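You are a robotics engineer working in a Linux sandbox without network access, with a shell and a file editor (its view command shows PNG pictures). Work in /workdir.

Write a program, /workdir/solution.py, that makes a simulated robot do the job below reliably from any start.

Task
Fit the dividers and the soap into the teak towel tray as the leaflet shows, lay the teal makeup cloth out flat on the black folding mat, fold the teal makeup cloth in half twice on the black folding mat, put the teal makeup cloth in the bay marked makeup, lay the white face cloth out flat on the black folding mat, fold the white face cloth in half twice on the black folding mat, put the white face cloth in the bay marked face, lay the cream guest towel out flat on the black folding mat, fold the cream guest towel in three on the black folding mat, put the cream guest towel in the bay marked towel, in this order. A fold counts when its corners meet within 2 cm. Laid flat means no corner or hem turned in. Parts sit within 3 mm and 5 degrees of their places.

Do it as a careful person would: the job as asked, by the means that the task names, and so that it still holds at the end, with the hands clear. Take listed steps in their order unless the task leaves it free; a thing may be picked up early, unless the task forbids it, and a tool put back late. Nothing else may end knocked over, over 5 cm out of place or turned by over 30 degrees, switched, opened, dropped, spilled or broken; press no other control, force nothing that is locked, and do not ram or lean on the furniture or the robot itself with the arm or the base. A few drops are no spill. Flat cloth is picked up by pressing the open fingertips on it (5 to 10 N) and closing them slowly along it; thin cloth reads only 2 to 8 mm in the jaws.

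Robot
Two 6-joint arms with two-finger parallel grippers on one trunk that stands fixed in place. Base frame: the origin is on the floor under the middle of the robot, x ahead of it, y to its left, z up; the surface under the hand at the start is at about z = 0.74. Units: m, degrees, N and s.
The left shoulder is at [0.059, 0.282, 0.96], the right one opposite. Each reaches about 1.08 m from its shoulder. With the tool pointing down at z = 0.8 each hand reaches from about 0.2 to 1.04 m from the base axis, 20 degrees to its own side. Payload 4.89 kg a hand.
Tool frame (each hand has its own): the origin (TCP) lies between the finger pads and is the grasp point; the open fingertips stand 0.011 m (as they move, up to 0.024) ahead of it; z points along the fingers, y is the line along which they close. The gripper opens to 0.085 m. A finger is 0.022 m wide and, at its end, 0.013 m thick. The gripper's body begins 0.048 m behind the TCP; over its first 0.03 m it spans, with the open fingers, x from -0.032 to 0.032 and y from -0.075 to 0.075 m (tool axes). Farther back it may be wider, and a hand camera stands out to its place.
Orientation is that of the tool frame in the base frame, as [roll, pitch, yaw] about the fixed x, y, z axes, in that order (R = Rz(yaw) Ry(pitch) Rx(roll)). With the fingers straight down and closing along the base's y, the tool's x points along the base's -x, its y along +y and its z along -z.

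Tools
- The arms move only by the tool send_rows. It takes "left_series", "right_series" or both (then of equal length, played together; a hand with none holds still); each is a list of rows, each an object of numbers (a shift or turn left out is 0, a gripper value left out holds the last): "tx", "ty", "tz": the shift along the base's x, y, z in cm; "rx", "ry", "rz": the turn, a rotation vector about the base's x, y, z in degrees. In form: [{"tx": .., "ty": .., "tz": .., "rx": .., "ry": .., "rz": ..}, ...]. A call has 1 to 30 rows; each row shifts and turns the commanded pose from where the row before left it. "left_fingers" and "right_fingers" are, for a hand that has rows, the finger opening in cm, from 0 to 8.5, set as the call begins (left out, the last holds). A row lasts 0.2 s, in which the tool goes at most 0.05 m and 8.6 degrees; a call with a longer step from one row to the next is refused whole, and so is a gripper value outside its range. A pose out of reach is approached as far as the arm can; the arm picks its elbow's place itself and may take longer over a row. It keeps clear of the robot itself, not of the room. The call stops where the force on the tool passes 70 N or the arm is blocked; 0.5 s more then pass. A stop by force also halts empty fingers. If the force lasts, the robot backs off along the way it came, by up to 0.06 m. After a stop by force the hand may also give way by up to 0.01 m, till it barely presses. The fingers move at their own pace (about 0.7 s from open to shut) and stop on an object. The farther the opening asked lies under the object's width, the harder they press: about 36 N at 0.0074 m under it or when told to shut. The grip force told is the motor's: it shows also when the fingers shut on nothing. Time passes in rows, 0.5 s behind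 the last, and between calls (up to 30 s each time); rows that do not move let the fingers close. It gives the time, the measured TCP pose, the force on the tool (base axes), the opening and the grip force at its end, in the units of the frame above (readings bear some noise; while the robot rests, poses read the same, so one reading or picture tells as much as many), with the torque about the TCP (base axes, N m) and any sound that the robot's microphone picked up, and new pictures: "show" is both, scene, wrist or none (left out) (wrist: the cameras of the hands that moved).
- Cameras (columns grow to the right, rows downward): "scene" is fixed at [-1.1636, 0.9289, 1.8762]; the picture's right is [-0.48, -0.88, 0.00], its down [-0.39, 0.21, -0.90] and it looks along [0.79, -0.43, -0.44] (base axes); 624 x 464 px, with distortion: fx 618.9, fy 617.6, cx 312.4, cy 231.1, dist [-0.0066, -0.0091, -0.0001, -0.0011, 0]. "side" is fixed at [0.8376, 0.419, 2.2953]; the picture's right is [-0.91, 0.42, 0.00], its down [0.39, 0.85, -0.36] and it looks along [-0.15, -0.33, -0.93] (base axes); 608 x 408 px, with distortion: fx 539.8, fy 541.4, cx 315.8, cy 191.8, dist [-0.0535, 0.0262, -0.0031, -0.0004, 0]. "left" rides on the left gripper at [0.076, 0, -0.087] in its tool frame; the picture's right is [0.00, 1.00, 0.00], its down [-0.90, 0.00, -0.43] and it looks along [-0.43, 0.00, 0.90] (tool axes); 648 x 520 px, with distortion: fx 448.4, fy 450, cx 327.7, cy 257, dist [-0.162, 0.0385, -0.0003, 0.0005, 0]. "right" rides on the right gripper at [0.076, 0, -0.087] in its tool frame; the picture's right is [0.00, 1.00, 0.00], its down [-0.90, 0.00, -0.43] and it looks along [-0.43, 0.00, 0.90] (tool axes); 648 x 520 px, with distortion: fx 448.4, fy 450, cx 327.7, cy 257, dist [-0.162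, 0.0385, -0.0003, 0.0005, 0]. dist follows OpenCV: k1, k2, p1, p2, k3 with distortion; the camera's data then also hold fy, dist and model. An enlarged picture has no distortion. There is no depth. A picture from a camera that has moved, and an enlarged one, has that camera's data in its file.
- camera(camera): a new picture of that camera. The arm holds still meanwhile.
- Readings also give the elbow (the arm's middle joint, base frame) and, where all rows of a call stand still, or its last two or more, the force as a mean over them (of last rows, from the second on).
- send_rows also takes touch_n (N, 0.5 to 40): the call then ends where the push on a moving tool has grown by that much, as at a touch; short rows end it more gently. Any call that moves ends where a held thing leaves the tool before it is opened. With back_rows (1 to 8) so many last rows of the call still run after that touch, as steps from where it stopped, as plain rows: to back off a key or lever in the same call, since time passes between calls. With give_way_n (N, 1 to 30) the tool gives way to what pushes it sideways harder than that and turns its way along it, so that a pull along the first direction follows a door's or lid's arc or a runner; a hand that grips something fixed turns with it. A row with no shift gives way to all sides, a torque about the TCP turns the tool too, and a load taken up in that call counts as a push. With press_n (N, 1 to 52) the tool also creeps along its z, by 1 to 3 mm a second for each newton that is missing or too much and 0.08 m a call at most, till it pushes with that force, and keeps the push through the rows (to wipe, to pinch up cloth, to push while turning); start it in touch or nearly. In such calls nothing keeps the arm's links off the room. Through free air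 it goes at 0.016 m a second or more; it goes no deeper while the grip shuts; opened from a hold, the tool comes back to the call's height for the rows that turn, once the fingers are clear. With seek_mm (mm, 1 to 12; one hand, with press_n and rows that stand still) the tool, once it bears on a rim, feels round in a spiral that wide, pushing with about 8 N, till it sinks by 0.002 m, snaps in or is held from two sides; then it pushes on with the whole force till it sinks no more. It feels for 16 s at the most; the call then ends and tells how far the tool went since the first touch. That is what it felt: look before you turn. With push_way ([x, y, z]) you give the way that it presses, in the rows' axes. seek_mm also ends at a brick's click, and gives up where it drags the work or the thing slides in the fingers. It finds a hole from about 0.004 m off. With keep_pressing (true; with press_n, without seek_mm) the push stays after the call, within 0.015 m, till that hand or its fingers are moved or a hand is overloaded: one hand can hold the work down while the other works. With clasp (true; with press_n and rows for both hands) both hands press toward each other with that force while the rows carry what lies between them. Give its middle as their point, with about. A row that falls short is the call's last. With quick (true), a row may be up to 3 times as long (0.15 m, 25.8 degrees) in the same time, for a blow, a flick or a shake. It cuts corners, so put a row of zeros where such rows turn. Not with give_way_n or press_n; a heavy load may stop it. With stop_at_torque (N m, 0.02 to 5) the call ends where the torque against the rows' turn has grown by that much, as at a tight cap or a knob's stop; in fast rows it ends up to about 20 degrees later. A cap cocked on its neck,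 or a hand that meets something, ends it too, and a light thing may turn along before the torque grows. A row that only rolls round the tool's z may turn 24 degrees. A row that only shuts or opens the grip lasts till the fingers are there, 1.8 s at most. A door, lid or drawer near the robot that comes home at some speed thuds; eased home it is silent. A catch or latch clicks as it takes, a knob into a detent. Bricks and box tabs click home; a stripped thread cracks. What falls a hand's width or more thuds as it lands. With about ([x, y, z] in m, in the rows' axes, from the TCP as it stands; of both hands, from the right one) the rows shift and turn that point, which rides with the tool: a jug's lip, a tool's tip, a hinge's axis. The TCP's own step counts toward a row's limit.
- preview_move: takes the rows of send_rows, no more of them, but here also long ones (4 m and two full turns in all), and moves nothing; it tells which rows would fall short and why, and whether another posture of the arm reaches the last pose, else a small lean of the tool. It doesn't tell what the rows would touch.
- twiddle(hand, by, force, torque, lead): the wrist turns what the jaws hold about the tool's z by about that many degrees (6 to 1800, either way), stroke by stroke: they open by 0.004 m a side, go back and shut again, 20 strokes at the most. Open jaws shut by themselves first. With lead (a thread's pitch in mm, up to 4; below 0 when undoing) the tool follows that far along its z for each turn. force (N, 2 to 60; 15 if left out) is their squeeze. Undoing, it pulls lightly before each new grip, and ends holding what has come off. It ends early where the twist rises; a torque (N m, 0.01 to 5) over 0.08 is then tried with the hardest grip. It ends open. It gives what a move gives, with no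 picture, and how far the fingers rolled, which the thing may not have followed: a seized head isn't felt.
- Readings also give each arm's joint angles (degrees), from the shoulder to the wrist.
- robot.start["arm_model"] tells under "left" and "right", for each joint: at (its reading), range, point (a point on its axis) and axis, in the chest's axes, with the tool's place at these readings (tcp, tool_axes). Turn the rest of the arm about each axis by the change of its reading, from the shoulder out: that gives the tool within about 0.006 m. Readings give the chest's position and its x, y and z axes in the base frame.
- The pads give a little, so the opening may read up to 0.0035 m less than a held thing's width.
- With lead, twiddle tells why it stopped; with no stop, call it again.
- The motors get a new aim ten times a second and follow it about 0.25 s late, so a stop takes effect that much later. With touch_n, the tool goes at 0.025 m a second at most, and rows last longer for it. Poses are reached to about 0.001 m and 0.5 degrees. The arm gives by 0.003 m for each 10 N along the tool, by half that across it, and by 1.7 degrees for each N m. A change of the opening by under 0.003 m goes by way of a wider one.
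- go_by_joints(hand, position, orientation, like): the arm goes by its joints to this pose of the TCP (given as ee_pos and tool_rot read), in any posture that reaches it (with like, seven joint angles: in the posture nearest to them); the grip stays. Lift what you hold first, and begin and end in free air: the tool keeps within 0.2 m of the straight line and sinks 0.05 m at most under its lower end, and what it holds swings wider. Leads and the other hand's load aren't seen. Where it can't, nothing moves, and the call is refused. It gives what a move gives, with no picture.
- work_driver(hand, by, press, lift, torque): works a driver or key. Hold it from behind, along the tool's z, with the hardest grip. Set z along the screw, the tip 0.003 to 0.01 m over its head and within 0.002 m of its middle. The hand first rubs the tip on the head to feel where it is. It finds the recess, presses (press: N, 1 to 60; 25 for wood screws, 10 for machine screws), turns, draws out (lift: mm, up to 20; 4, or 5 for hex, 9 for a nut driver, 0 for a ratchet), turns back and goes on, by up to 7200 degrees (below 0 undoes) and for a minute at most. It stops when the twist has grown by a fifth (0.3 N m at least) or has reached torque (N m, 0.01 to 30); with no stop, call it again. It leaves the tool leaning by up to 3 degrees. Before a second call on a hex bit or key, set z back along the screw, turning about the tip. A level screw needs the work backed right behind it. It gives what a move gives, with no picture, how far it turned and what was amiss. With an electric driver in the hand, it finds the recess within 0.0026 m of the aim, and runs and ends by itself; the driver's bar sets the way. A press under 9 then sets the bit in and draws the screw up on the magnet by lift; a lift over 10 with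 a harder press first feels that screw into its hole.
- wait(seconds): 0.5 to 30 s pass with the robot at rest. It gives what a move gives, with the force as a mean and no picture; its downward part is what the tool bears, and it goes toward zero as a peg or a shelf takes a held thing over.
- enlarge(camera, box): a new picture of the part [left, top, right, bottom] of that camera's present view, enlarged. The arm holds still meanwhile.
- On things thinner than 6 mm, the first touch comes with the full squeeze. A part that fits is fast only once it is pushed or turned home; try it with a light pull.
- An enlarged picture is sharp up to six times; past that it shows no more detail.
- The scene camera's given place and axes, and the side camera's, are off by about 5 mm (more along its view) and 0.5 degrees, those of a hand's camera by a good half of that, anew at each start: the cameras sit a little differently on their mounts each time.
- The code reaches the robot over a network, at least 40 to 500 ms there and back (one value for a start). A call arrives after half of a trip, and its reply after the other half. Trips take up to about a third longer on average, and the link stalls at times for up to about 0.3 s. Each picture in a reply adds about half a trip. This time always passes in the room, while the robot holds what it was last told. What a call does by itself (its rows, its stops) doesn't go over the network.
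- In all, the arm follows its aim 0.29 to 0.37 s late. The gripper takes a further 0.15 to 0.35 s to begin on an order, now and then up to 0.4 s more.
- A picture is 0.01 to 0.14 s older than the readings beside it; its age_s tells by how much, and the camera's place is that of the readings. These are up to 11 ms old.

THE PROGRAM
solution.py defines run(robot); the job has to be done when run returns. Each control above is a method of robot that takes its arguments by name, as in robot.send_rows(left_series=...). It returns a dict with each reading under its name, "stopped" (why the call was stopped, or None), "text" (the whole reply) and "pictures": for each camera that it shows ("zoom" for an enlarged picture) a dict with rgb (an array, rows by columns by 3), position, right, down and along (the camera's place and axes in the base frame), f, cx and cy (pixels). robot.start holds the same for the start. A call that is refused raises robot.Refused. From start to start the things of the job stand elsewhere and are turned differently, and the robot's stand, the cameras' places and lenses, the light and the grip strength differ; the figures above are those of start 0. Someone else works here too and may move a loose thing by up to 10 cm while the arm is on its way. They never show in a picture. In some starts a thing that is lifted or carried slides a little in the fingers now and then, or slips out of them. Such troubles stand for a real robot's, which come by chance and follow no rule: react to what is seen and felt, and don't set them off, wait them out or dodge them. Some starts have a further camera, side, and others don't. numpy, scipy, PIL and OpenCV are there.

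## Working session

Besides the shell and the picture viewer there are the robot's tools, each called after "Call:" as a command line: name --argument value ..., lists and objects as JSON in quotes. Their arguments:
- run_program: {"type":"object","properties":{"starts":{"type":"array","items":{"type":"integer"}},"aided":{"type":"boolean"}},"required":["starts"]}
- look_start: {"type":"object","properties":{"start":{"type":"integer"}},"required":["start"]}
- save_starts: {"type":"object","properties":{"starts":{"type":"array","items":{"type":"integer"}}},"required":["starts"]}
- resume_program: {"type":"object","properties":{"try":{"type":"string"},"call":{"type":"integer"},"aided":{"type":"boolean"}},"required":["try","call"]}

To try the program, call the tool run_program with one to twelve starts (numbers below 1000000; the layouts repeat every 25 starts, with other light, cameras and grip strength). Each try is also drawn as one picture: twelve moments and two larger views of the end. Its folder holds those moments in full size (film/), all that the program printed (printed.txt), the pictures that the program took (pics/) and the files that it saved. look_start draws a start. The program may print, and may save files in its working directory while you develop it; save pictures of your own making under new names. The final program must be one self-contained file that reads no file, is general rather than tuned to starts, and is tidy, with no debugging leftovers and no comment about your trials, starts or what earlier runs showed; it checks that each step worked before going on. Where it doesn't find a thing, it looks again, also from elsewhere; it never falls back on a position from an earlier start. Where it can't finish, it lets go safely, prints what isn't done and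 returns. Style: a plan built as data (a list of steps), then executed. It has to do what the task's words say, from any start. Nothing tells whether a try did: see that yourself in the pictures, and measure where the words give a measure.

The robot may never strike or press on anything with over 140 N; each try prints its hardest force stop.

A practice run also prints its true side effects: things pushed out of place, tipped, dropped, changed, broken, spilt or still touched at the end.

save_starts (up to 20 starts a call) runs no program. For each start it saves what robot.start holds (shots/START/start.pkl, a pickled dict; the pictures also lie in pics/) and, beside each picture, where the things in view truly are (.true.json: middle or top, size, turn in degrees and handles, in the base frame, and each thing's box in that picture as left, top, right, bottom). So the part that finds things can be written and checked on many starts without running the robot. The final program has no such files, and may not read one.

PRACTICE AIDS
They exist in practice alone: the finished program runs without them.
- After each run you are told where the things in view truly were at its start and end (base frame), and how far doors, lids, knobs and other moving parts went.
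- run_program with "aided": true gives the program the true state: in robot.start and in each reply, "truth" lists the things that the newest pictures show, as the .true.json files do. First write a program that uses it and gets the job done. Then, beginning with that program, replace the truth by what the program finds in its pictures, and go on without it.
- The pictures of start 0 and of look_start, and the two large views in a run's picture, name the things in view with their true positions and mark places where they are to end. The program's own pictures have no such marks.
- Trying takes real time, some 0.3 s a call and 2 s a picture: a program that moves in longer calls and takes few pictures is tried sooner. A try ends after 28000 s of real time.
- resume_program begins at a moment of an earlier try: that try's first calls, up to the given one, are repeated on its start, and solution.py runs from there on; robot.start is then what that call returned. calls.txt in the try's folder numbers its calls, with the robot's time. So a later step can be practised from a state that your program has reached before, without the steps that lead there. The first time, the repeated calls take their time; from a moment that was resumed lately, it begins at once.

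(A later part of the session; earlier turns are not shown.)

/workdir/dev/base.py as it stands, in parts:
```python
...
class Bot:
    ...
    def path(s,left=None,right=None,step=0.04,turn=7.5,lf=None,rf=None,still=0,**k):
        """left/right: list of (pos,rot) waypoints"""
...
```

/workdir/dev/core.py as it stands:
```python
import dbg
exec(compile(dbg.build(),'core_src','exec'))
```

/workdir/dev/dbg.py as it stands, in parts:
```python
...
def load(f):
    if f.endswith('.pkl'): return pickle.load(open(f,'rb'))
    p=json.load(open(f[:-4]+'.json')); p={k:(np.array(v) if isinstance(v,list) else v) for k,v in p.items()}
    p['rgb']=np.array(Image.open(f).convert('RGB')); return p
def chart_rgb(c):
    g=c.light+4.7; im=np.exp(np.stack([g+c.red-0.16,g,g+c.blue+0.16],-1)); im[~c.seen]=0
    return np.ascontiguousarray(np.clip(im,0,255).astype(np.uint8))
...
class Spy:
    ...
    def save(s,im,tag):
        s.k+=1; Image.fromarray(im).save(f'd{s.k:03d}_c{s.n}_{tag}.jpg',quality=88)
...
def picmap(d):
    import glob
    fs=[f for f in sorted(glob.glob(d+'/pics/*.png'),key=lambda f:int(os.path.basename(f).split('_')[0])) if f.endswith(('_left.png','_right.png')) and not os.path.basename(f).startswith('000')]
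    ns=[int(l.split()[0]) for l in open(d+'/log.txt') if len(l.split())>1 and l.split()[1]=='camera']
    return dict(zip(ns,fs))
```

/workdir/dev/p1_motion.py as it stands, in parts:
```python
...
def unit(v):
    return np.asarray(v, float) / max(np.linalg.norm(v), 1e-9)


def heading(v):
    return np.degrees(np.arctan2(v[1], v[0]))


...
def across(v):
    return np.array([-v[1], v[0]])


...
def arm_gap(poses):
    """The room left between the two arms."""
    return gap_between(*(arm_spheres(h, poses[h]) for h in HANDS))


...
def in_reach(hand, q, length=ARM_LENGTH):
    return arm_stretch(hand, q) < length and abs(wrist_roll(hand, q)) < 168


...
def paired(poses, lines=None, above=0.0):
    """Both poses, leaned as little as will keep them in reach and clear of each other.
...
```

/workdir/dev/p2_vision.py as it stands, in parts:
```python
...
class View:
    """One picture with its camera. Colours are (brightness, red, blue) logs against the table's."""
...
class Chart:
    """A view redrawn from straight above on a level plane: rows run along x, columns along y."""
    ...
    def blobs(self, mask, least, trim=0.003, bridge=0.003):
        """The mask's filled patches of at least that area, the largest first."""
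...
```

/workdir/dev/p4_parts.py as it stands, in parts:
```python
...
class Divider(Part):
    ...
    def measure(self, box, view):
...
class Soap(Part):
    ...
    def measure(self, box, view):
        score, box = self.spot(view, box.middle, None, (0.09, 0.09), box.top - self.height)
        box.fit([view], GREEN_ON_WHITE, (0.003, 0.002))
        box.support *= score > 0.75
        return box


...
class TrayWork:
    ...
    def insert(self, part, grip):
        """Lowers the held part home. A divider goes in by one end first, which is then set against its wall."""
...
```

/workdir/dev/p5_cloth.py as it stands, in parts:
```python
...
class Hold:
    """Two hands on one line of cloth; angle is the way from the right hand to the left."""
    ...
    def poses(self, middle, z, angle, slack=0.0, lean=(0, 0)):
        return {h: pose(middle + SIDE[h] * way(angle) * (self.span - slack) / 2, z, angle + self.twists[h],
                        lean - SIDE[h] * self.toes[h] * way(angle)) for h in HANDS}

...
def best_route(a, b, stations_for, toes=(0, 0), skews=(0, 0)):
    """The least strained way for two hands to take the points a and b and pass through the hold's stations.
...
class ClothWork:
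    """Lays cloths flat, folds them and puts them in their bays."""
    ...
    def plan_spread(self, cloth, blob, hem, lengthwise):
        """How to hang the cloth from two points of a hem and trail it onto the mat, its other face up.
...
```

View /workdir/v/a.png

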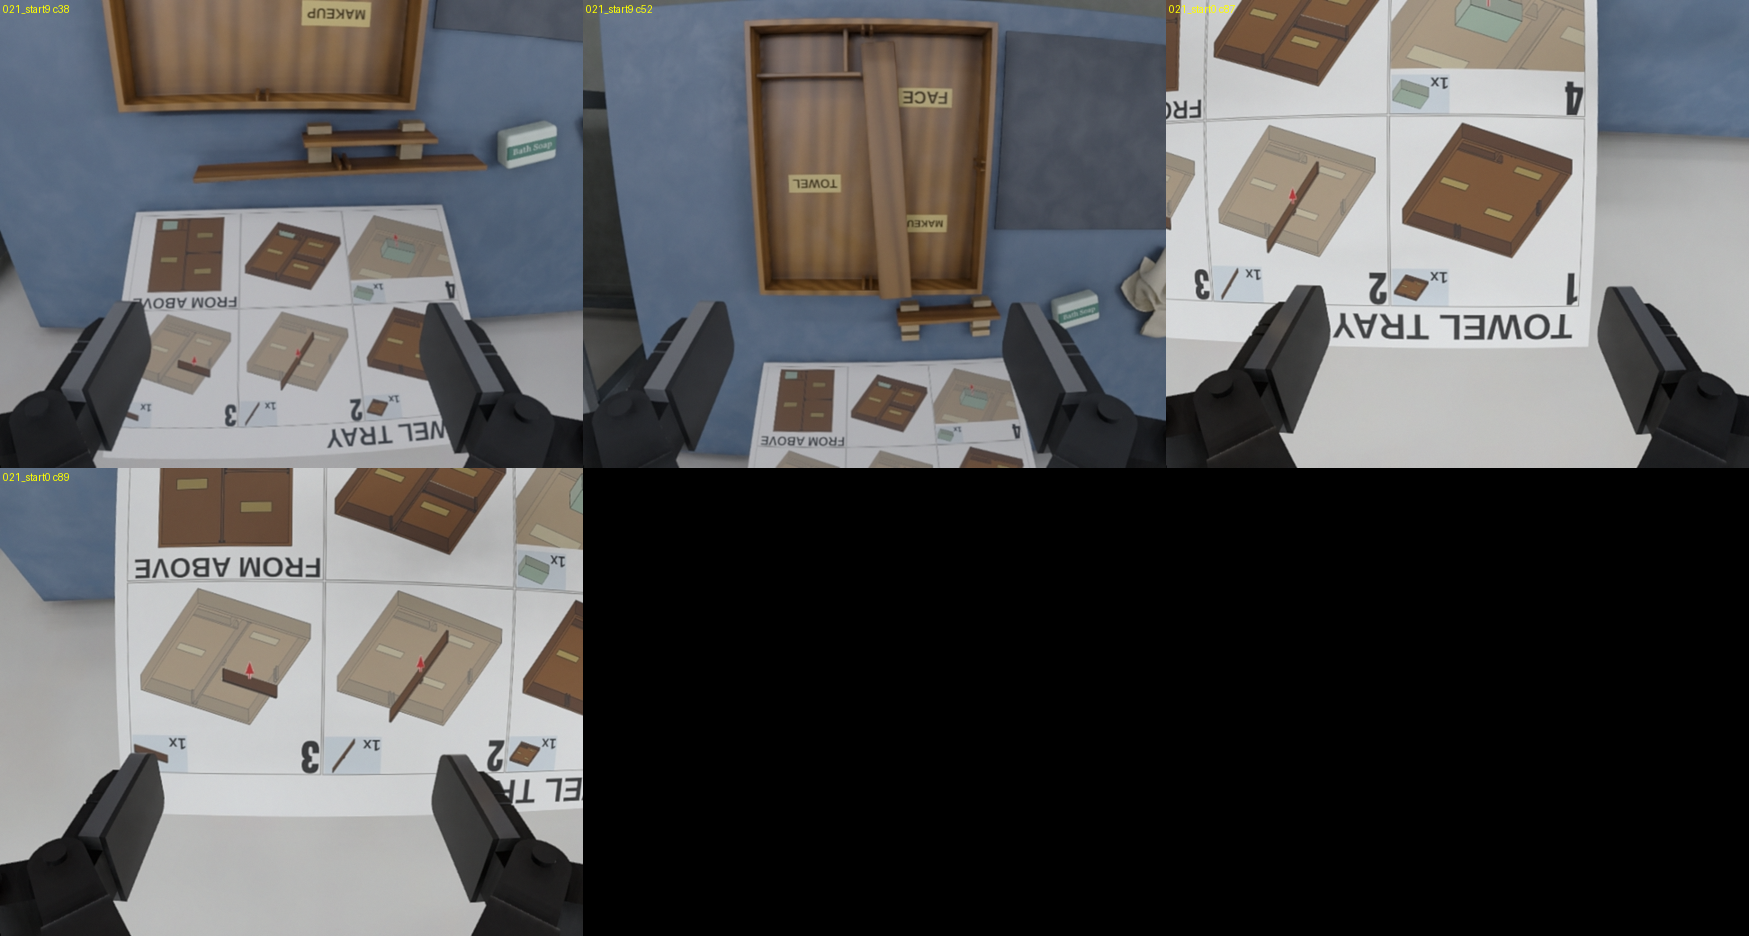

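```bash
cd /workdir; grep -m1 TRUTH runs/021_start2/log.txt | cut -c1-1200; for s in 0 1 2 3 4 7 9 11 14 19; do head -1500 runs/021_start$s/log.txt | grep -E '^# (pocket|TRUTH|tray )' | python -c "
import sys,re,numpy as np
for l in sys.stdin:
    if l.startswith('# tray'): tr=re.findall(r'-?[\d.]+',l)[1:4]
    elif 'TRUTH' in l:
        t=eval(l[8:]); d={x['name']:x for x in t}; s=d['green bath soap']; p=np.array([v for k,v in s.items() if isinstance(v,list) and len(v)==3][0])
        tray=np.array(d['bay marked face'].get('middle') or d['bay marked face'].get('top'))[:2]/2+np.array(d['bay marked makeup'].get('middle') or d['bay marked makeup'].get('top'))[:2]/2-(0,0.076)
        T=1000*(p[:2]-tray-(-0.150,-0.096))
    else: print('s$s','true',T.round(1),'tray',tray.round(4),tr[:2],l[9:26])
"; done
```

```text
# TRUTH [{'name': 'green bath soap', 'centre': [0.538, -0.693, 0.761], 'size': [0.072, 0.046, 0.03], 'yaw': -90.0, 'tilt': 0, 'foot_top_z': [0.746, 0.776]}, {'name': 'bay marked makeup', 'top': [0.777, -0.522, 0.746], 'size': [0.158, 0.176], 'yaw': -90.0}, {'name': 'bay marked face', 'top': [0.595, -0.522, 0.746], 'size': [0.158, 0.176], 'yaw': -90.0}, {'name': 'bay marked towel', 'top': [0.717, -0.68, 0.746], 'size': [0.146, 0.296], 'yaw': -90.0}]
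s0 true [-1. -0.] tray [ 0.635 -0.449] ['0.635', '-0.448'] [-0.824  1.081] -
s1 true [ 1. -1.] tray [ 0.687 -0.099] ['0.686', '-0.101'] [0.948 0.677] 0.7
s2 true [2. 1.] tray [ 0.686 -0.598] ['0.686', '-0.597'] [2.108 2.131] 0.9
s2 true [0. 2.] tray [ 0.686 -0.598] ['0.686', '-0.597'] [-0.228  2.607] 0
s2 true [0. 2.] tray [ 0.686 -0.598] ['0.686', '-0.597'] [-0.243  2.476] 0
s3 true [-0. -1.] tray [ 0.636 -0.35 ] ['0.636', '-0.35'] [ 0.547 -2.384] 0
s4 true [-0. -0.] tray [ 0.687 -0.449] ['0.688', '-0.449'] [-0.211  0.786] 0
s7 true [-0. -2.] tray [ 0.588 -0.398] ['0.588', '-0.399'] [ 0.542 -0.376] 0
s9 true [-2.   0.5] tray [ 0.688  -0.2975] ['0.687', '-0.297'] [-1.649 -1.211] 0
s9 true [0.  1.5] tray [ 0.688  -0.2975] ['0.687', '-0.297'] [0.289 2.903] 0.1
s9 true [0.  1.5] tray [ 0.688  -0.2975] ['0.687', '-0.297'] [0.135 0.489] -0.
s11 true [-2. -0.] tray [ 0.535 -0.449] ['0.535', '-0.45'] [-2.171  2.069] -
s11 true [-0. -0.] tray [ 0.535 -0.449] ['0.535', '-0.45'] [-0.505  2.128] 0
s11 true [1. 1.] tray [ 0.535 -0.449] ['0.535', '-0.45'] [0.241 2.697] 0.6
s14 true [-1.  1.] tray [ 0.736 -0.548] ['0.736', '-0.548'] [-1.631  2.396] 0
s14 true [-0. -0.] tray [ 0.736 -0.548] ['0.736', '-0.548'] [-0.74  1.46] -0.
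s14 true [-0.  1.] tray [ 0.736 -0.548] ['0.736', '-0.548'] [-0.477  2.497] 0
s14 true [ 2. -0.] tray [ 0.736 -0.548] ['0.736', '-0.548'] [1.634 1.933] 0.4
s14 true [-0. -0.] tray [ 0.736 -0.548] ['0.736', '-0.548'] [0.132 1.828] 0.5
s19 true [-2.   2.5] tray [ 0.688  -0.2975] ['0.688', '-0.297'] [-1.008  3.101] -
s19 true [-1.   1.5] tray [ 0.688  -0.2975] ['0.688', '-0.297'] [ 0.21  -0.973] 0
```

```bash
cd /workdir; cat > /tmp/soap.py <<'E'
import sys,re,numpy as np
sys.path.insert(0,'/workdir/dev')
import core,dbg
from core import *
from PIL import Image
ims=[]
for s in (0,1,2,3,4,7,9,11,14,19):
    d=f'/workdir/runs/021_start{s}'; pm=dbg.picmap(d)
    for l in list(open(d+'/log.txt'))[:1500]:
        w=l.split()
        if w and w[0].isdigit(): n=int(w[0])
        elif l.startswith('# calibrated'): mount=np.array([float(x) for x in re.findall(r'-?[\d.]+',l.split('array')[2])])/1000
        elif l.startswith('# tray'): tr=[float(x) for x in re.findall(r'-?[\d.]+(?:e-?\d+)?',l)[1:4]]
        elif 'TRUTH' in l:
            t=eval(l[8:]); dd={x['name']:x for x in t}; p=np.array(dd['green bath soap']['centre'])
            tray=np.array(dd['bay marked face']['top'])[:2]/2+np.array(dd['bay marked makeup']['top'])[:2]/2-(0,0.076)
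            T=1000*(p[:2]-tray-(-0.150,-0.096))
            v=View(dbg.load(pm[n]),mount); B=Box(tr[:2],tr[2],TRAY_HALF,TABLE,TRAY_RIM).fit([v],WOOD_ON_BLUE)
            seat,top=B.at(*SOAP.seat),TRAY_FLOOR+0.03
            b=SOAP.measure(Box(seat,0,(0,0),top,top),v)
            o=Box(b.middle,b.yaw,(0.036,0.023),top-0.003,top-0.003).fit([v],(0,0.4,0.6),(0.004,0.003))
            print(s,'true',T.round(1),'band',(1000*(b.middle-seat)).round(1),round(b.yaw),'body',(1000*(o.middle-seat)).round(1),round(o.support,2),'tray err',(1000*(B.middle-tray)).round(1),'abs err',(1000*(o.middle-p[:2])).round(1))
            if len(ims)<4 and s in (0,3,9,11): ims.append(v.rgb)
Image.fromarray(np.hstack(ims[:3])).save('/workdir/v/a.png')
E
python /tmp/soap.py
```

```text
0 true [-1. -0.] band [-0.8  1.1] 89 body [-1.1 -0.1] 1.0 tray err [0.6 1.7] abs err [0.7 1.5]
1 true [ 1. -1.] band [0.9 0.7] 91 body [ 0.9 -0.7] 0.97 tray err [ 0.1 -0.9] abs err [-0.2 -0.4]
2 true [2. 1.] band [2.1 2.1] 91 body [2.1 0.9] 0.97 tray err [-0.7  0.9] abs err [-0.7  1. ]
2 true [0. 2.] band [-0.2  2.6] 90 body [-0.4  1.6] 0.97 tray err [-0.6  0.9] abs err [-1.1  0.7]
2 true [0. 2.] band [-0.2  2.5] 90 body [-0.3  1.4] 0.97 tray err [-0.3  1. ] abs err [-0.7  0.6]
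3 true [-0. -1.] band [ 0.5 -2.4] 90 body [ 0.4 -0.7] 0.97 tray err [-0.1  0.1] abs err [0.2 0.5]
4 true [-0. -0.] band [-0.2  0.8] 90 body [-0.4 -0.3] 0.92 tray err [0.9 0.4] abs err [0.2 0.5]
7 true [-0. -2.] band [ 0.5 -0.4] 91 body [ 0.4 -1.6] 0.97 tray err [ 0.2 -0.6] abs err [ 0.8 -0.4]
9 true [-2.   0.5] band [-1.6 -1.2] 90 body [-1.8  0.4] 1.0 tray err [0.3 0.9] abs err [1. 0.]
9 true [0.  1.5] band [0.3 2.9] 90 body [0.  1.7] 0.97 tray err [0.2 1.1] abs err [0.8 0.5]
9 true [0.  1.5] band [0.1 0.5] 90 body [-0.   2.2] 1.0 tray err [0.3 1.2] abs err [0.8 1.1]
11 true [-2. -0.] band [-2.2  2.1] 90 body [-2.2  0.8] 1.0 tray err [ 0.8 -0.1] abs err [0.7 0.6]
11 true [-0. -0.] band [-0.5  2.1] 90 body [-0.6  0.7] 1.0 tray err [ 0.9 -0.1] abs err [0.3 0.5]
11 true [1. 1.] band [0.2 2.7] 91 body [0.2 1.3] 0.97 tray err [0.5 0.2] abs err [-0.2  0.5]
14 true [-1.  1.] band [-1.6  2.4] 91 body [-1.7  1.3] 0.95 tray err [0.7 0.3] abs err [0.  0.5]
14 true [-0. -0.] band [-0.7  1.5] 90 body [-0.8  0.2] 1.0 tray err [0.6 0.2] abs err [-0.1  0.2]
14 true [-0.  1.] band [-0.5  2.5] 90 body [-0.6  1.3] 0.97 tray err [0.6 0.1] abs err [0.  0.2]
14 true [ 2. -0.] band [1.6 1.9] 90 body [1.7 0.7] 0.97 tray err [0.4 0.3] abs err [0.2 0.8]
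14 true [-0. -0.] band [0.1 1.8] 91 body [0.  0.6] 0.95 tray err [0.6 0.3] abs err [0.8 0.7]
19 true [-2.   2.5] band [-1.   3.1] 89 body [-1.   1.6] 1.0 tray err [0.6 0.3] abs err [1.  0.3]
19 true [-1.   1.5] band [ 0.2 -1. ] 90 body [0.2 0.8] 0.97 tray err [0.3 0.5] abs err [1.  0.7]
```

View /workdir/v/a.png

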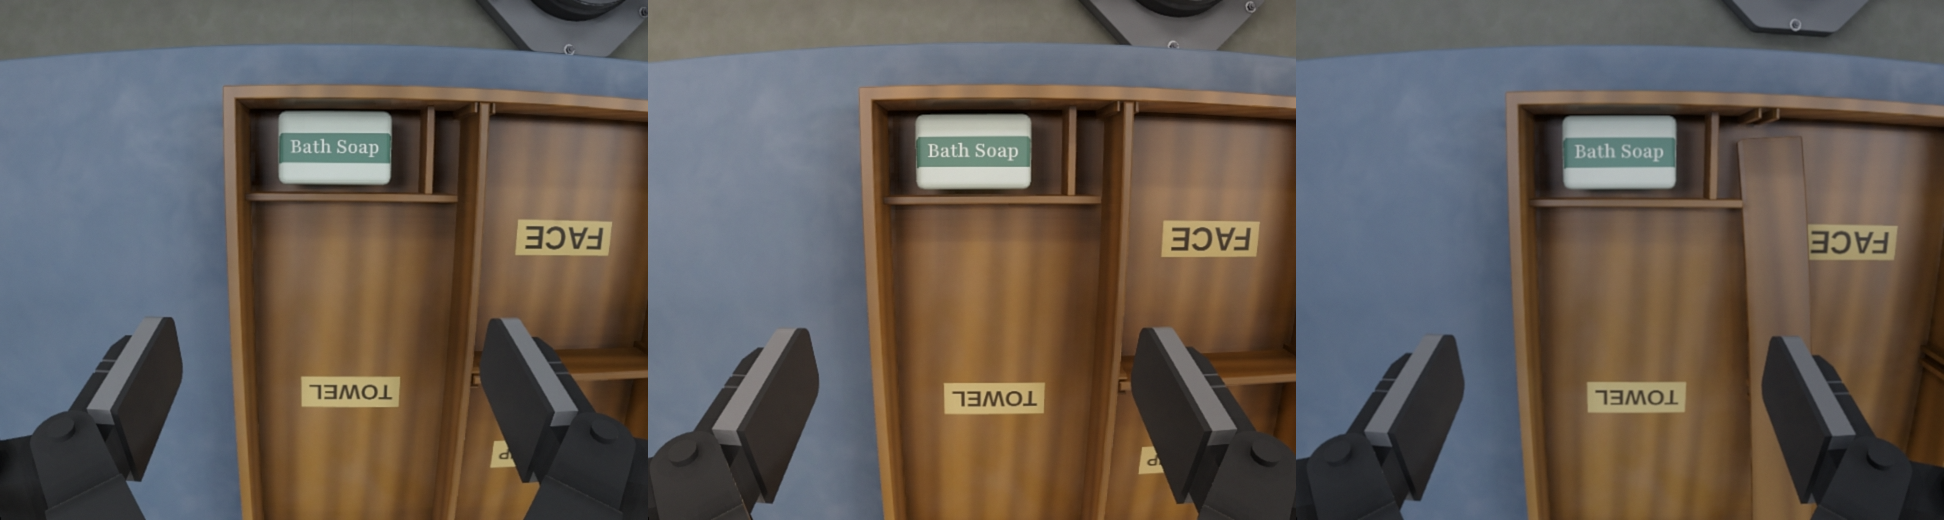

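```bash
cd /workdir; for s in 0 1 2 4 7; do awk '/^[0-9]+ t=/{gsub(/[()]/,"",$3); r+=$3; t=$2} /camera/{c++} END{print t, r, c}' runs/021_start$s/log.txt; done; nproc; cat > /tmp/nr.py <<'E'
import sys,re,numpy as np,time
sys.path.insert(0,'/workdir/dev')
import core,dbg
from core import *
for s in (1,2,14,9,19):
    d=f'/workdir/runs/021_start{s}'
    for l in list(open(d+'/log.txt'))[:1500]:
        if l.startswith('# calibrated'): M=np.array([float(x) for x in re.findall(r'-?[\d.]+',l)[:2]]); print(s,M)
        if l.startswith('# CLOTH'): cl=l.split()[2]
        if l.startswith('# no route'):
            a=np.array([float(x) for x in re.findall(r'-?[\d.]+',l)[:4]]); p,q=a[:2],a[2:]; al=unit(q-p); L=np.linalg.norm(q-p)
            p2,q2=p+0.015*al+0.013*across(al),q-0.015*al+0.013*across(al)
            try: best_route(p2,q2,lambda h:[]); r='grip ok'
            except Trouble: r='NO GRIP'
            print('  ',cl,(p-M).round(2),(q-M).round(2),round(L,2),round(heading(al)),l.split()[-1],r)
E
python /tmp/nr.py
```

```text
t=1117.3 1973 63
t=1126.6 1930 68
t=1136.9 1699 73
t=1116.3 1519 50
t=1109.5 1592 49
2
1 [0.645 0.278]
   cream [ 0.01 -0.04] [-0.07  0.2 ] 0.26 107 False grip ok
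   cream [ 0.05 -0.09] [-0.04  0.23] 0.32 105 False grip ok
   cream [-0.08 -0.1 ] [-0.02  0.22] 0.32 79 False grip ok
   cream [ 0.03 -0.11] [-0.02  0.22] 0.34 99 False grip ok
   cream [-0.08 -0.14] [0.04 0.  ] 0.19 50 False grip ok
   cream [-0.08 -0.13] [-0.04  0.23] 0.36 84 False grip ok
   cream [ 0.1  -0.12] [0.07 0.09] 0.22 100 False grip ok
   cream [ 0.1  -0.11] [-0.03  0.23] 0.37 110 False grip ok
   cream [-0.02 -0.12] [-0.04  0.23] 0.35 93 False grip ok
   cream [-0.09 -0.1 ] [-0.05  0.22] 0.33 82 False grip ok
   cream [ 0.1 -0.1] [-0.02  0.23] 0.35 110 False grip ok
   cream [-0.1 -0.1] [-0.04  0.23] 0.33 80 False grip ok
   cream [ 0.08 -0.05] [0.05 0.08] 0.13 102 False grip ok
   cream [-0.02 -0.06] [ 0.08 -0.05] 0.11 9 False grip ok
   cream [ 0.07 -0.04] [-0.04  0.22] 0.29 113 False grip ok
   cream [ 0.   -0.13] [0.09 0.07] 0.22 65 False grip ok
   cream [0.09 0.07] [-0.1   0.14] 0.21 160 False NO GRIP
   cream [-0.06 -0.21] [ 0.02 -0.09] 0.14 53 False grip ok
   cream [-0.06 -0.2 ] [-0.13  0.13] 0.34 101 False grip ok
   teal [0.11 0.09] [-0.12  0.08] 0.24 -177 False grip ok
   teal [0.11 0.09] [-0.11  0.08] 0.22 -177 False grip ok
   teal [ 0.12 -0.11] [0.11 0.09] 0.21 92 False grip ok
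   teal [0.1  0.09] [-0.12  0.08] 0.22 -176 False grip ok
   teal [-0.18 -0.23] [ 0.05 -0.15] 0.24 19 False grip ok
   teal [-0.18 -0.22] [ 0.05 -0.15] 0.25 17 False grip ok
   teal [-0.11 -0.17] [ 0.13 -0.15] 0.24 5 False grip ok
2 [ 0.645 -0.219]
   teal [-0.14  0.  ] [-0.01 -0.01] 0.12 -7 False grip ok
   teal [-0.01 -0.  ] [-0.01  0.12] 0.12 90 False grip ok
   teal [-0.01 -0.01] [-0.01  0.11] 0.13 90 False grip ok
14 [ 0.695 -0.17 ]
   cream [-0.01 -0.09] [0.12 0.12] 0.25 59 False grip ok
   cream [-0.   -0.11] [ 0.09 -0.1 ] 0.09 2 False grip ok
   cream [ 0.11 -0.1 ] [-0.02  0.18] 0.31 114 False grip ok
   cream [-0.07 -0.1 ] [ 0.02 -0.05] 0.1 25 False grip ok
   cream [0.15 0.15] [-0.09  0.22] 0.25 163 True grip ok
   teal [-0.01 -0.03] [0.07 0.18] 0.22 69 False grip ok
   teal [-0.01 -0.03] [0.06 0.02] 0.09 38 False grip ok
   teal [-0.01 -0.02] [0.07 0.19] 0.22 70 False grip ok
   teal [-0.02 -0.03] [0.06 0.19] 0.24 69 False grip ok
   teal [-0.08 -0.05] [0.07 0.19] 0.29 59 False grip ok
   teal [ 0.02 -0.03] [0.07 0.15] 0.19 74 False grip ok
   teal [0.06 0.1 ] [0.08 0.21] 0.12 82 False grip ok
9 [0.645 0.08 ]
   cream [-0.12 -0.15] [ 0.12 -0.17] 0.24 -7 True grip ok
   cream [-0.12 -0.15] [ 0.12 -0.17] 0.24 -7 False grip ok
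   cream [-0.1  -0.15] [ 0.12 -0.17] 0.22 -6 False grip ok
   cream [0.09 0.11] [-0.15  0.09] 0.24 -175 True grip ok
   cream [-0.1  -0.16] [ 0.14 -0.1 ] 0.25 14 True grip ok
   cream [-0.1  -0.16] [ 0.14 -0.1 ] 0.25 14 False grip ok
   cream [0.1 0.1] [-0.13  0.07] 0.23 -172 True grip ok
   cream [0.1 0.1] [-0.13  0.07] 0.23 -172 False grip ok
   cream [0.07 0.08] [-0.05  0.1 ] 0.12 169 False grip ok
19 [0.646 0.08 ]
   cream [ 0.11 -0.06] [0.12 0.18] 0.25 88 True grip ok
   teal [-0.09 -0.1 ] [ 0.14 -0.07] 0.23 9 False grip ok
   teal [-0.04 -0.06] [ 0.07 -0.19] 0.17 -48 False grip ok
```

```bash
cd /workdir; cat > /tmp/nr.py <<'E'
import sys,re,numpy as np,time,glob,pickle
sys.path.insert(0,'/workdir/dev')
import core,dbg
from core import *
cases=[]
for d in sorted(glob.glob('/workdir/runs/02[01]_*')):
    for l in list(open(d+'/log.txt'))[:1500]:
        if l.startswith('# calibrated'): M=np.array([float(x) for x in re.findall(r'-?[\d.]+',l)[:2]])
        if l.startswith('# CLOTH'): cl=l.split()[2]
        if l.startswith('# no route') and '021' in d:
            a=np.array([float(x) for x in re.findall(r'-?[\d.]+',l)[:4]]); cases.append((M,cl,a[:2],a[2:],l.split()[-1]=='True'))
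pickle.dump(cases,open('/tmp/cases.pkl','wb'))
class O: pass
why=[]
def route(self,stations):
    both = self.poses(self.middle, MAT, self.angle)
    r = [paired(both, {h: way(q[3]) for h, q in both.items()}, 0.06)]+[paired(self.poses(*s)) for s in stations]
    w=''.join('.' if x else 'X' for x in r)
    if 'X' not in w:
        half=[{h: (a[h] + b[h]) / 2 for h in HANDS} for a, b in zip(r, r[1:])]
        w+=' half '+''.join('g' if arm_gap(b)<=0.008 else 'r' if not all(in_reach(h, b[h], 0.813) for h in HANDS) else '.' for b in half)
    why.append(w)
core.Hold.route=route
core.V['inset']=0.024
for M,cl,p,q,lw in cases[::2]:
    e=O(); e.mat=M; t=O(); t.tray=Box(M+(0.043,-0.38),0,TRAY_HALF,0,0); w=ClothWork(None,e,t); C={'teal':TEAL,'cream':CREAM,'white':WHITE}[cl]
    L=np.linalg.norm(q-p); full=None if not (0.215<L<0.258) else 0.25
    b=O(); b.exit=lambda s,d:s+0.02*d
    why.clear()
    try: w.plan_spread(C,b,Hem(p,q,0.3,full),lw and bool(full))
    except Trouble: pass
    print(M,cl,round(L,2),round(heading(q-p)),lw,why[:3])
E
python /tmp/nr.py
```

```text
[ 0.595 -0.07 ] teal 0.12 -8 False ['...... half ..g..', 'XX....', '...... half .gg..']
[0.645 0.278] cream 0.26 107 False ['...... half .....', '...... half .....', '...... half .....']
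[0.645 0.278] cream 0.32 79 False ['...X..', '...X..', '...X..']
[0.645 0.278] cream 0.19 50 False ['...X..', 'XX.X..', '...X..']
[0.645 0.278] cream 0.22 100 False ['...... half .....', '...... half .....', '...... half .....']
[0.645 0.278] cream 0.35 93 False ['...X..', '...X..', '...X..']
[0.645 0.278] cream 0.35 110 False ['..XX..', '..XX..', '..XX..']
[0.645 0.278] cream 0.13 102 False ['..XX..', '..XX..', '..XX..']
[0.645 0.278] cream 0.29 113 False ['..XX..', '..XX..', '..XX..']
[0.645 0.278] cream 0.21 160 False ['X.XX..', 'X.XX..', 'X.XX..']
[0.645 0.278] cream 0.34 101 False ['...X..', '...X..', '...X..']
[0.645 0.278] teal 0.22 -177 False ['X.....', 'X.....', 'XX....']
[0.645 0.278] teal 0.22 -176 False ['X.....', 'X.....', 'XX....']
[0.645 0.278] teal 0.25 17 False ['...... half .....', 'XX....', '...... half .....']
[ 0.495 -0.07 ] teal 0.14 -5 False ['...... half .....', 'XX....', '...... half .gg..']
[ 0.495 -0.07 ] teal 0.12 178 False ['...... half ..g..', '...... half .gg..', 'XX....']
[ 0.695 -0.17 ] cream 0.09 2 False ['XXXX..', 'XXXX..', 'XXXX..']
[ 0.695 -0.17 ] cream 0.1 25 False ['...X..', 'X.XX..', 'X.XX..']
[ 0.695 -0.17 ] teal 0.22 69 False ['...... half .....', '...... half .....', '...... half .....']
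[ 0.695 -0.17 ] teal 0.22 70 False ['...... half .....', '...... half .....', '...... half .....']
[ 0.695 -0.17 ] teal 0.29 59 False ['...X..', '...X..', '...X..']
[ 0.695 -0.17 ] teal 0.12 82 False ['...X..', '...X..', '...X..']
[0.646 0.08 ] teal 0.23 9 False ['...... half .....', 'XX....', '...... half .....']
[ 0.645 -0.219] teal 0.12 -7 False ['...X..', 'XX.X..', '..XX..']
[ 0.645 -0.219] teal 0.13 90 False ['...X..', '...X..', '...X..']
[0.595 0.03 ] cream 0.16 0 False ['...... half .g...', 'XX....', '...... half .g...']
[ 0.646 -0.07 ] teal 0.2 178 False ['...... half .g...', '...... half .gg..', 'XX....']
[ 0.646 -0.07 ] teal 0.2 -6 False ['...... half .g...', 'XX....', '...... half .gg..']
[ 0.646 -0.07 ] teal 0.22 -174 False ['...... half .g...', '...... half .gg..', 'XX....']
[0.645 0.03 ] cream 0.22 8 True ['...... half ...g.', 'XXXXXX', '...... half .....']
[0.645 0.03 ] cream 0.19 6 False ['...... half .....', 'XX....', '...... half .g...']
[0.645 0.03 ] cream 0.23 10 False ['...... half .....', 'XX....', '...... half .....']
[0.645 0.03 ] cream 0.21 8 False ['...... half .....', 'XX....', '...... half .g...']
[0.645 0.03 ] teal 0.12 0 False ['...... half .....', 'XX....', '..X...']
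[0.645 0.08 ] cream 0.24 -7 False ['...... half .g...', 'XX....', '...... half .g...']
[0.645 0.08 ] cream 0.24 -175 True ['.....X', '...XXX', 'XX....']
[0.645 0.08 ] cream 0.25 14 False ['...... half .....', 'XX....', '...... half .....']
[0.645 0.08 ] cream 0.23 -172 False ['...... half .g...', '...... half .g...', 'XX....']
```

```bash
cd /workdir; sed -n '1,3p;200,206p' runs/021_start0/calls.txt | cut -c1-300; ls runs/021_start0/pics | head -8; ls runs/021_start0/pics | tail -3; cat runs/021_start0/pics/$(ls runs/021_start0/pics | tail -2 | head -1) | head -c 700; echo; cat dev/fake.py; cat /tmp/fk3.py
```

```text
1 2.5 s send_rows
2 2.6 s camera
3 6.1 s send_rows
200 401.9 s send_rows
201 403.2 s send_rows
202 406.2 s send_rows
203 407.3 s send_rows
204 410.6 s send_rows
205 410.7 s camera
206 414.4 s send_rows
000_left.json
000_left.png
000_right.json
000_right.png
000_scene.json
000_scene.png
000_side.json
000_side.png
537_right.png
552_right.json
552_right.png
{"position": [0.5943, -0.0694, 1.2384], "right": [0.0017, 1.0, 0.0056], "down": [0.982, -0.0027, 0.1891], "along": [0.1891, 0.0052, -0.982], "f": 448.4, "cx": 327.7, "cy": 257.0, "fy": 450.0, "dist": [-0.162, 0.0385, -0.0003, 0.0005, 0], "model": "radial", "age_s": 0.084}
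"""kinematic stand-in to catch Python errors before a real try"""
import pickle,numpy as np,glob,dbg,json
from scipy.spatial.transform import Rotation as R
class Fake:
    class Refused(Exception): pass
    def __init__(s,st,pics=()):
        s.start=pickle.load(open(f'/workdir/shots/{st}/start.pkl','rb')); s.s={k:v for k,v in s.start.items() if k!='pictures'}
        s.start['truth']=[t for f in glob.glob(f'/workdir/shots/{st}/pics/*.true.json') for t in json.load(open(f))['things']]
        s.pics=list(pics); s.i=0; s.s['text']=''
    def send_rows(s,**k):
        for h in('left','right'):
            rows=k.get(h+'_series',[]); assert len(rows)<=30
            p=np.array(s.s[h+'_ee_pos']); Q=R.from_euler('xyz',s.s[h+'_tool_rot'],degrees=True)
            for r in rows:
                t=np.array([r['tx'],r['ty'],r['tz']])/100; w=np.array([r['rx'],r['ry'],r['rz']])
                assert np.linalg.norm(t)<=0.05*(3 if k.get('quick') else 1) and np.linalg.norm(w)<=8.6*(3 if k.get('quick') else 1),(t,w)
                p=p+t; Q=R.from_rotvec(w,degrees=True)*Q
            if h+'_fingers' in k: assert rows; s.s[h+'_grip_width']=max(k[h+'_fingers']/100,0.002)
            s.s[h+'_ee_pos']=p.round(4).tolist(); s.s[h+'_tool_rot']=Q.as_euler('xyz',degrees=True).tolist()
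        s.s['time_s']=round(s.s['time_s']+0.8+0.2*len(k.get('left_series',k.get('right_series'))),1)
        return dict(s.s,stopped='as much as was asked' if 'touch_n' in k else None)
    def camera(s,camera):
        p=dbg.load(s.pics[s.i%len(s.pics)]); s.i+=1
        return dict(pictures={camera:p},stopped=None,text='')
import sys,os; sys.path[:0]=['/workdir/dev','/workdir']; os.environ['FAKE']=os.environ['NORIGID']='1'
import fake,solution,core,dbg,glob,numpy as np,truth,time
s=dbg.layout(); T=truth.things(s); m=np.array(T.get('black folding mat',{'top':[.545,.03]})['top'][:2])
def cal(e): e.mat=m
core.Eyes.calibrate=cal
def ft(t): t.tray=core.Box(m+(0.043,-0.38),0,core.TRAY_HALF,core.TABLE,core.TRAY_RIM)
core.TrayWork.find_tray=ft
rng=np.random.default_rng(s); cnt={}
def look(w,cloth,distance=0.5):
    k=cnt[cloth.name]=cnt.get(cloth.name,-1)+1
    t=w.mat; half=cloth.size/2; yaw=rng.normal(0,3); off=rng.normal(0,0.006,2); tag=dbg.TAG[0]; side=1 if m[1]<0.03 else -1
    if k==0: t=m+{'t':(-0.04,0.33),'w':(0.17,0.39),'c':(0.27,0.13)}[cloth.name[0]]; half=np.array([0.08,0.06])
    elif k==1: half=np.array([0.07,0.1]); yaw=rng.uniform(0,90)
    elif k==2: half=np.array([0.125,0.06]); off=w.lane(0.03,0.07)-m
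    elif k==3 or tag=='heap': half=half*0.95; off=w.lane(0.03,0.04)-m
    elif tag=='fold1': half=np.array([0.123,0.062]); off=w.lane(0.03,0.06)-m
    elif tag in('fold2','pick','fold3'):
        half,off=(np.array([0.123,0.055]),np.array([0,side*0.108])) if cloth is core.CREAM else (np.array([0.062,0.062]),w.lane(0.03,0.06)-m-0.06*core.X*w.crease[0]*(w.crease[0]>0))
    else: off=(w.lane(0.03,0.04)-m)*(0.3 if cloth is core.CREAM else 1)
    w.arms.travel({'left':core.lookout('left',t,distance),'right':w.eyes.parked('right')})
    c=core.Chart.__new__(core.Chart); c.cell=0.001; c.origin=t-(0.24,0.36); c.xy=c.origin+0.001*np.moveaxis(np.mgrid[:480,:720],0,-1); c.seen=np.ones((480,720),bool)
    return c.blobs(c.box(t+off,half,yaw),0.004)[0]
core.ClothWork.look=look
r=fake.Fake(s); o=r.send_rows; r.send_rows=lambda **k: dict(o(**k),stopped=None)
t0=time.time(); solution.run(r); print(s,m,'noroute',open('log.txt').read().count('no route'),'t',r.s['time_s'],'cpu',round(time.time()-t0))
```

```bash
cd /workdir; python - <<'E'
from PIL import Image
import glob,sys
sys.path.insert(0,'dev')
import dbg
pm=dbg.picmap('runs/021_start11')
a=Image.open(pm[315]).convert('RGB'); b=Image.open(pm[317]).convert('RGB').crop((170,40,500,300)).resize((990,780),Image.LANCZOS)
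W=Image.new('RGB',(1990,800)); W.paste(a.crop((150,0,500,280)).resize((1000,800),Image.LANCZOS),(0,0)); W.paste(b,(1000,0)); W.save('v/a.png')
E
n=$(grep -n '^# over' runs/021_start11/log.txt | head -1 | cut -d: -f1); sed -n "$((n-1)),$((n+22))p" runs/021_start11/log.txt | cut -c1-200
```

```text
# ONCE [244.861 124.409 248.47  126.85 ] [275.923 277.688] [2.126 2.082 1.702 2.494] [ 0.356 40.109]
# over [array([89.087,  0.   ,  0.   ])]
296 t=593.2 (3) 12 {'right_fingers': 5.2} L [0.3993,0.3873,1.0435] [180,0,120] F[-0.2,-0.4,0.3] w0.0202 g0.0 R [0.5947,-0.0319,0.8282] [177,0,-91] F[0.1,-0.2,0.0] w0.0524 g0.0 stops so far: 3, the har
297 t=594.6 (1) 3  R [0.5919,-0.0315,0.7711] [177,0,-91] F[0.5,0.5,-0.9] w0.0524 g0.0 stops so far: 3, the hardest at 70 N
298 t=596.3 (3) 4 {'press_n': 7} R [0.5924,-0.0315,0.7643] [178,0,-91] F[0.1,-1.5,7.7] w0.053 g1.4 stops so far: 3, the hardest at 70 N
299 t=598.3 (4) 3 {'right_fingers': np.float64(3.83), 'press_n': 7} R [0.5865,-0.0318,0.7668] [178,0,-91] F[0.5,0.3,10.9] w0.0371 g2.2 stops so far: 3, the hardest at 70 N
300 t=600.4 (5) 3 {'right_fingers': np.float64(2.47), 'press_n': 7} R [0.5793,-0.0316,0.7679] [178,0,-91] F[1.2,1.2,8.9] w0.0246 g0.5 stops so far: 3, the hardest at 70 N
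301 t=601.8 (4) 3 {'right_fingers': np.float64(1.1), 'press_n': 7} R [0.5737,-0.0322,0.7686] [178,0,-91] F[5.4,-1.1,7.9] w0.012 g5.3 stops so far: 3, the hardest at 70 N
302 t=603.8 (5) 4 {'right_fingers': 0, 'press_n': 7} R [0.5731,-0.0317,0.7687] [178,0,-91] F[4.3,-0.7,5.2] w0.0075 g19.0 stops so far: 3, the hardest at 70 N
# closed [('right', 0.0075, 19.0)]
# pinched 0.052 [('right', 0.0075, 19.0, 2)]
303 enlarge {'camera': 'scene', 'box': [243, 194, 335, 267]}
304 t=606.2 (6) 6  R [0.4952,-0.0303,0.8402] [180,0,-91] F[-0.1,-0.1,-0.2] w0.0037 g6.6 stops so far: 3, the hardest at 70 N
305 enlarge {'camera': 'scene', 'box': [240, 203, 341, 284]}
306 t=608.6 (5) 6  R [0.4139,-0.0279,0.7815] [180,0,-91] F[0.5,0.4,0.5] w0.0037 g7.1 stops so far: 3, the hardest at 70 N
307 t=610.2 (3) 1 {'right_fingers': 5.0} R [0.4138,-0.028,0.7815] [180,0,-91] F[0.4,-0.1,-0.9] w0.0496 g0.2 stops so far: 3, the hardest at 70 N
308 enlarge {'camera': 'scene', 'box': [242, 235, 346, 318]}
309 camera {'camera': 'right'}
310 t=613.2 (4) 7  R [0.3508,-0.0266,0.7716] [-180,0,-91] F[-0.1,-0.2,0.4] w0.0496 g0.0 stops so far: 3, the hardest at 70 N
311 t=614.4 (2) 2  R [0.3493,-0.0248,0.844] [-180,0,-91] F[-0.4,0.9,0.6] w0.0496 g0.0 stops so far: 3, the hardest at 70 N
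312 t=617.7 (2) 12 {'right_fingers': 8.5} L [0.4007,0.3913,1.0439] [180,0,120] F[0.5,-1.3,-0.6] w0.0202 g0.1 R [0.5456,-0.0329,0.9363] [-180,-14,180] F[-1.3,0.5,0.7] w0.0853 g0.1 stops so far: 3, the 
313 camera {'camera': 'right'}
314 t=620.6 (1) 7 {'right_fingers': 8.5} L [0.3995,0.3913,1.0428] [-180,0,120] F[-0.4,0.1,0.2] w0.0202 g0.1 R [0.4901,-0.0286,1.2359] [180,-14,-180] F[0.5,-0.9,-0.2] w0.0853 g0.0 stops so far: 3, the 
315 camera {'camera': 'right'}
```

View /workdir/v/a.png

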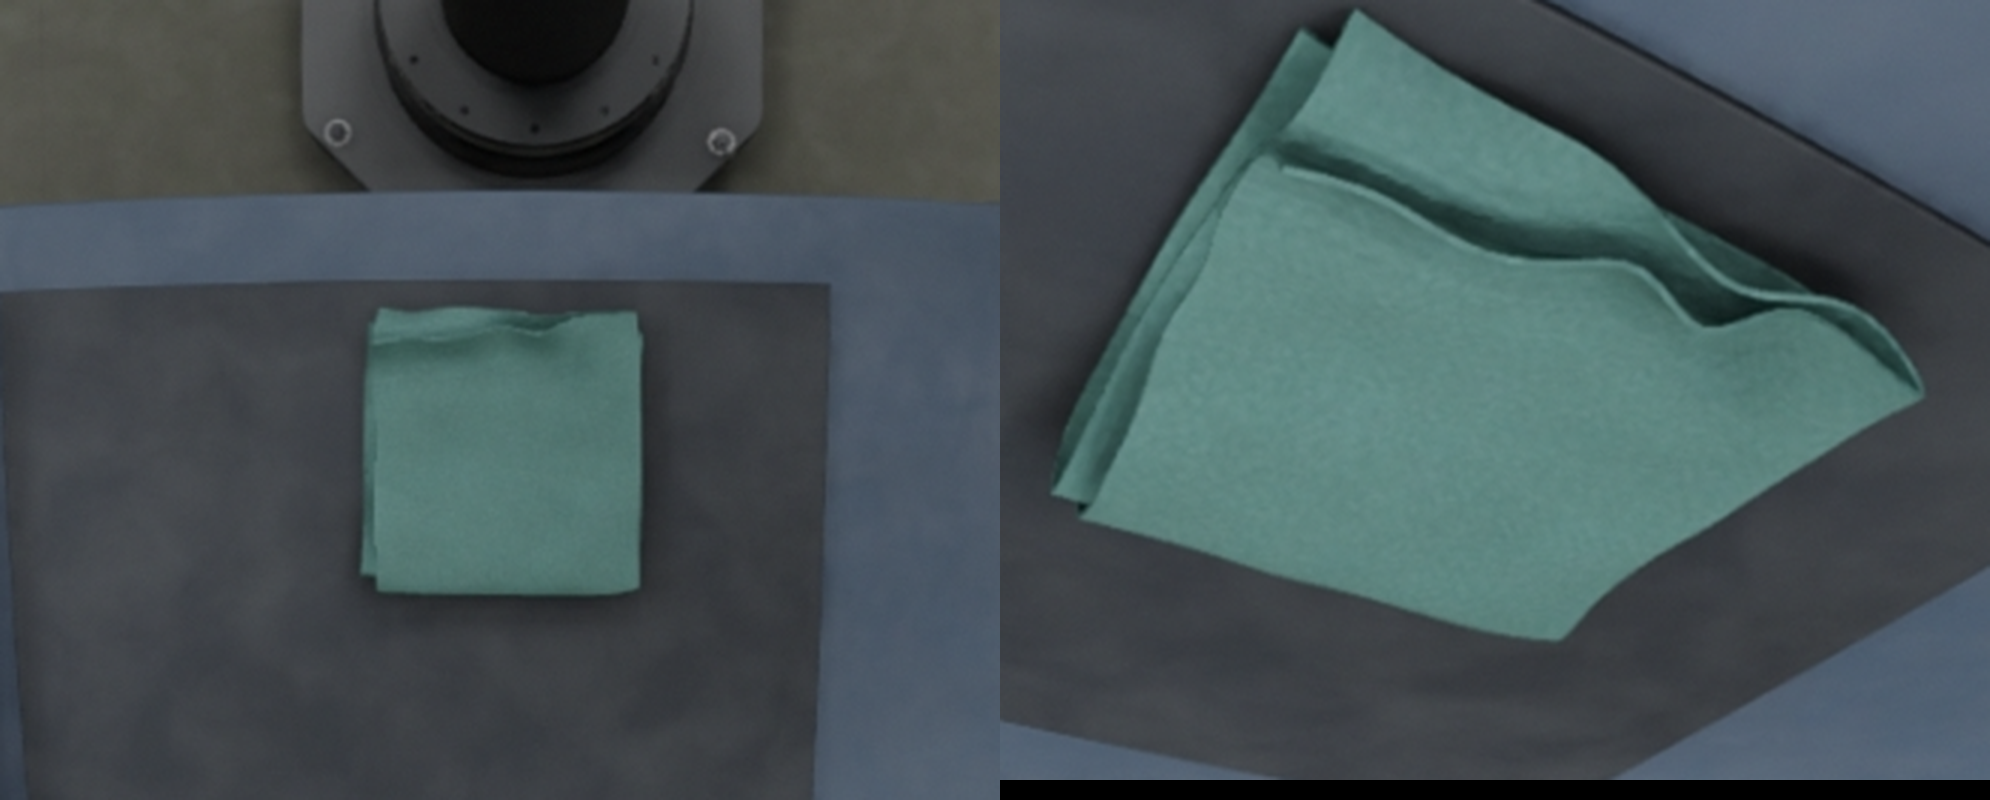

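```bash
cd /workdir; cat > /tmp/edge.py <<'E'
import sys,re,numpy as np,glob,os
sys.path.insert(0,'/workdir/dev')
import core,dbg
from core import *
from PIL import Image,ImageDraw
items=[]
for d in sorted(glob.glob('/workdir/runs/0[12][701]_*')):
    if not re.search('017|020|021',d): continue
    pm=dbg.picmap(d) if not re.search('021_start(3|15)$',d) else None
    if pm is None: continue
    for l in list(open(d+'/log.txt'))[:1500]:
        w=l.split()
        if w and w[0].isdigit(): n=int(w[0])
        elif l.startswith('# CLOTH'): cur=w[2]
        elif l.startswith(('# TWICE','# THREE')) and n in pm: items.append((pm[n],d[-11:].replace('start','s')+f' c{n}',cur))
print(len(items))
S=300;C=6; W=Image.new('RGB',(S*C,2*S*((len(items)+C-1)//C)))
def ridge(c,b,margin):
    m=ndimage.distance_transform_edt(b.mask)*c.cell>margin
    g=c.light.astype(np.float32); s=0.0012/c.cell
    xx,yy,xy=(ndimage.gaussian_filter(g,s,order=o) for o in ((2,0),(0,2),(1,1)))
    r=((xx+yy)/2+np.hypot((xx-yy)/2,xy))*s*s
    return r,m
for i,(f,t,cur) in enumerate(items[:24]):
    p=dbg.load(f); v=View(p); d=p['along']; mid=(p['position']+d*(0.745-p['position'][2])/d[2])[:2]
    c=Chart(v,mid,(0.24,0.3),0.748); cl={'teal':TEAL,'white':WHITE,'cream':CREAM}[cur]
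    b=c.blobs(cl.colour(c),0.005)[0]; h=0.09 if cur!='cream' else 0.14
    c=Chart(v,b.middle,(h,h),0.748,0.001); b=c.blobs(cl.colour(c),0.005)[0]
    r,m=ridge(c,b,0.016)
    im=Image.fromarray(dbg.chart_rgb(c)).resize((S,S),Image.LANCZOS); ImageDraw.Draw(im).text((3,3),t+f' d={p["position"][2]-0.745:.2f}',fill=(255,255,0)); W.paste(im,(i%C*S,2*(i//C)*S))
    R=np.clip(r/0.02*255,0,255).astype(np.uint8); R=np.stack([R,R,np.where(m,R,80).astype(np.uint8)],-1)
    im=Image.fromarray(R).resize((S,S)); ImageDraw.Draw(im).text((3,3),f'max {r[m].max()*1000:.0f} n>8 {(r[m]>0.008).sum()} n>12 {(r[m]>0.012).sum()} noise {1000*np.median(np.abs(r[m])):.1f}',fill=(255,0,255)); W.paste(im,(i%C*S,(2*(i//C)+1)*S))
W.save('/workdir/v/a.png'); print(W.size)
E
python /tmp/edge.py
```

```text
14
(1800, 1800)
```

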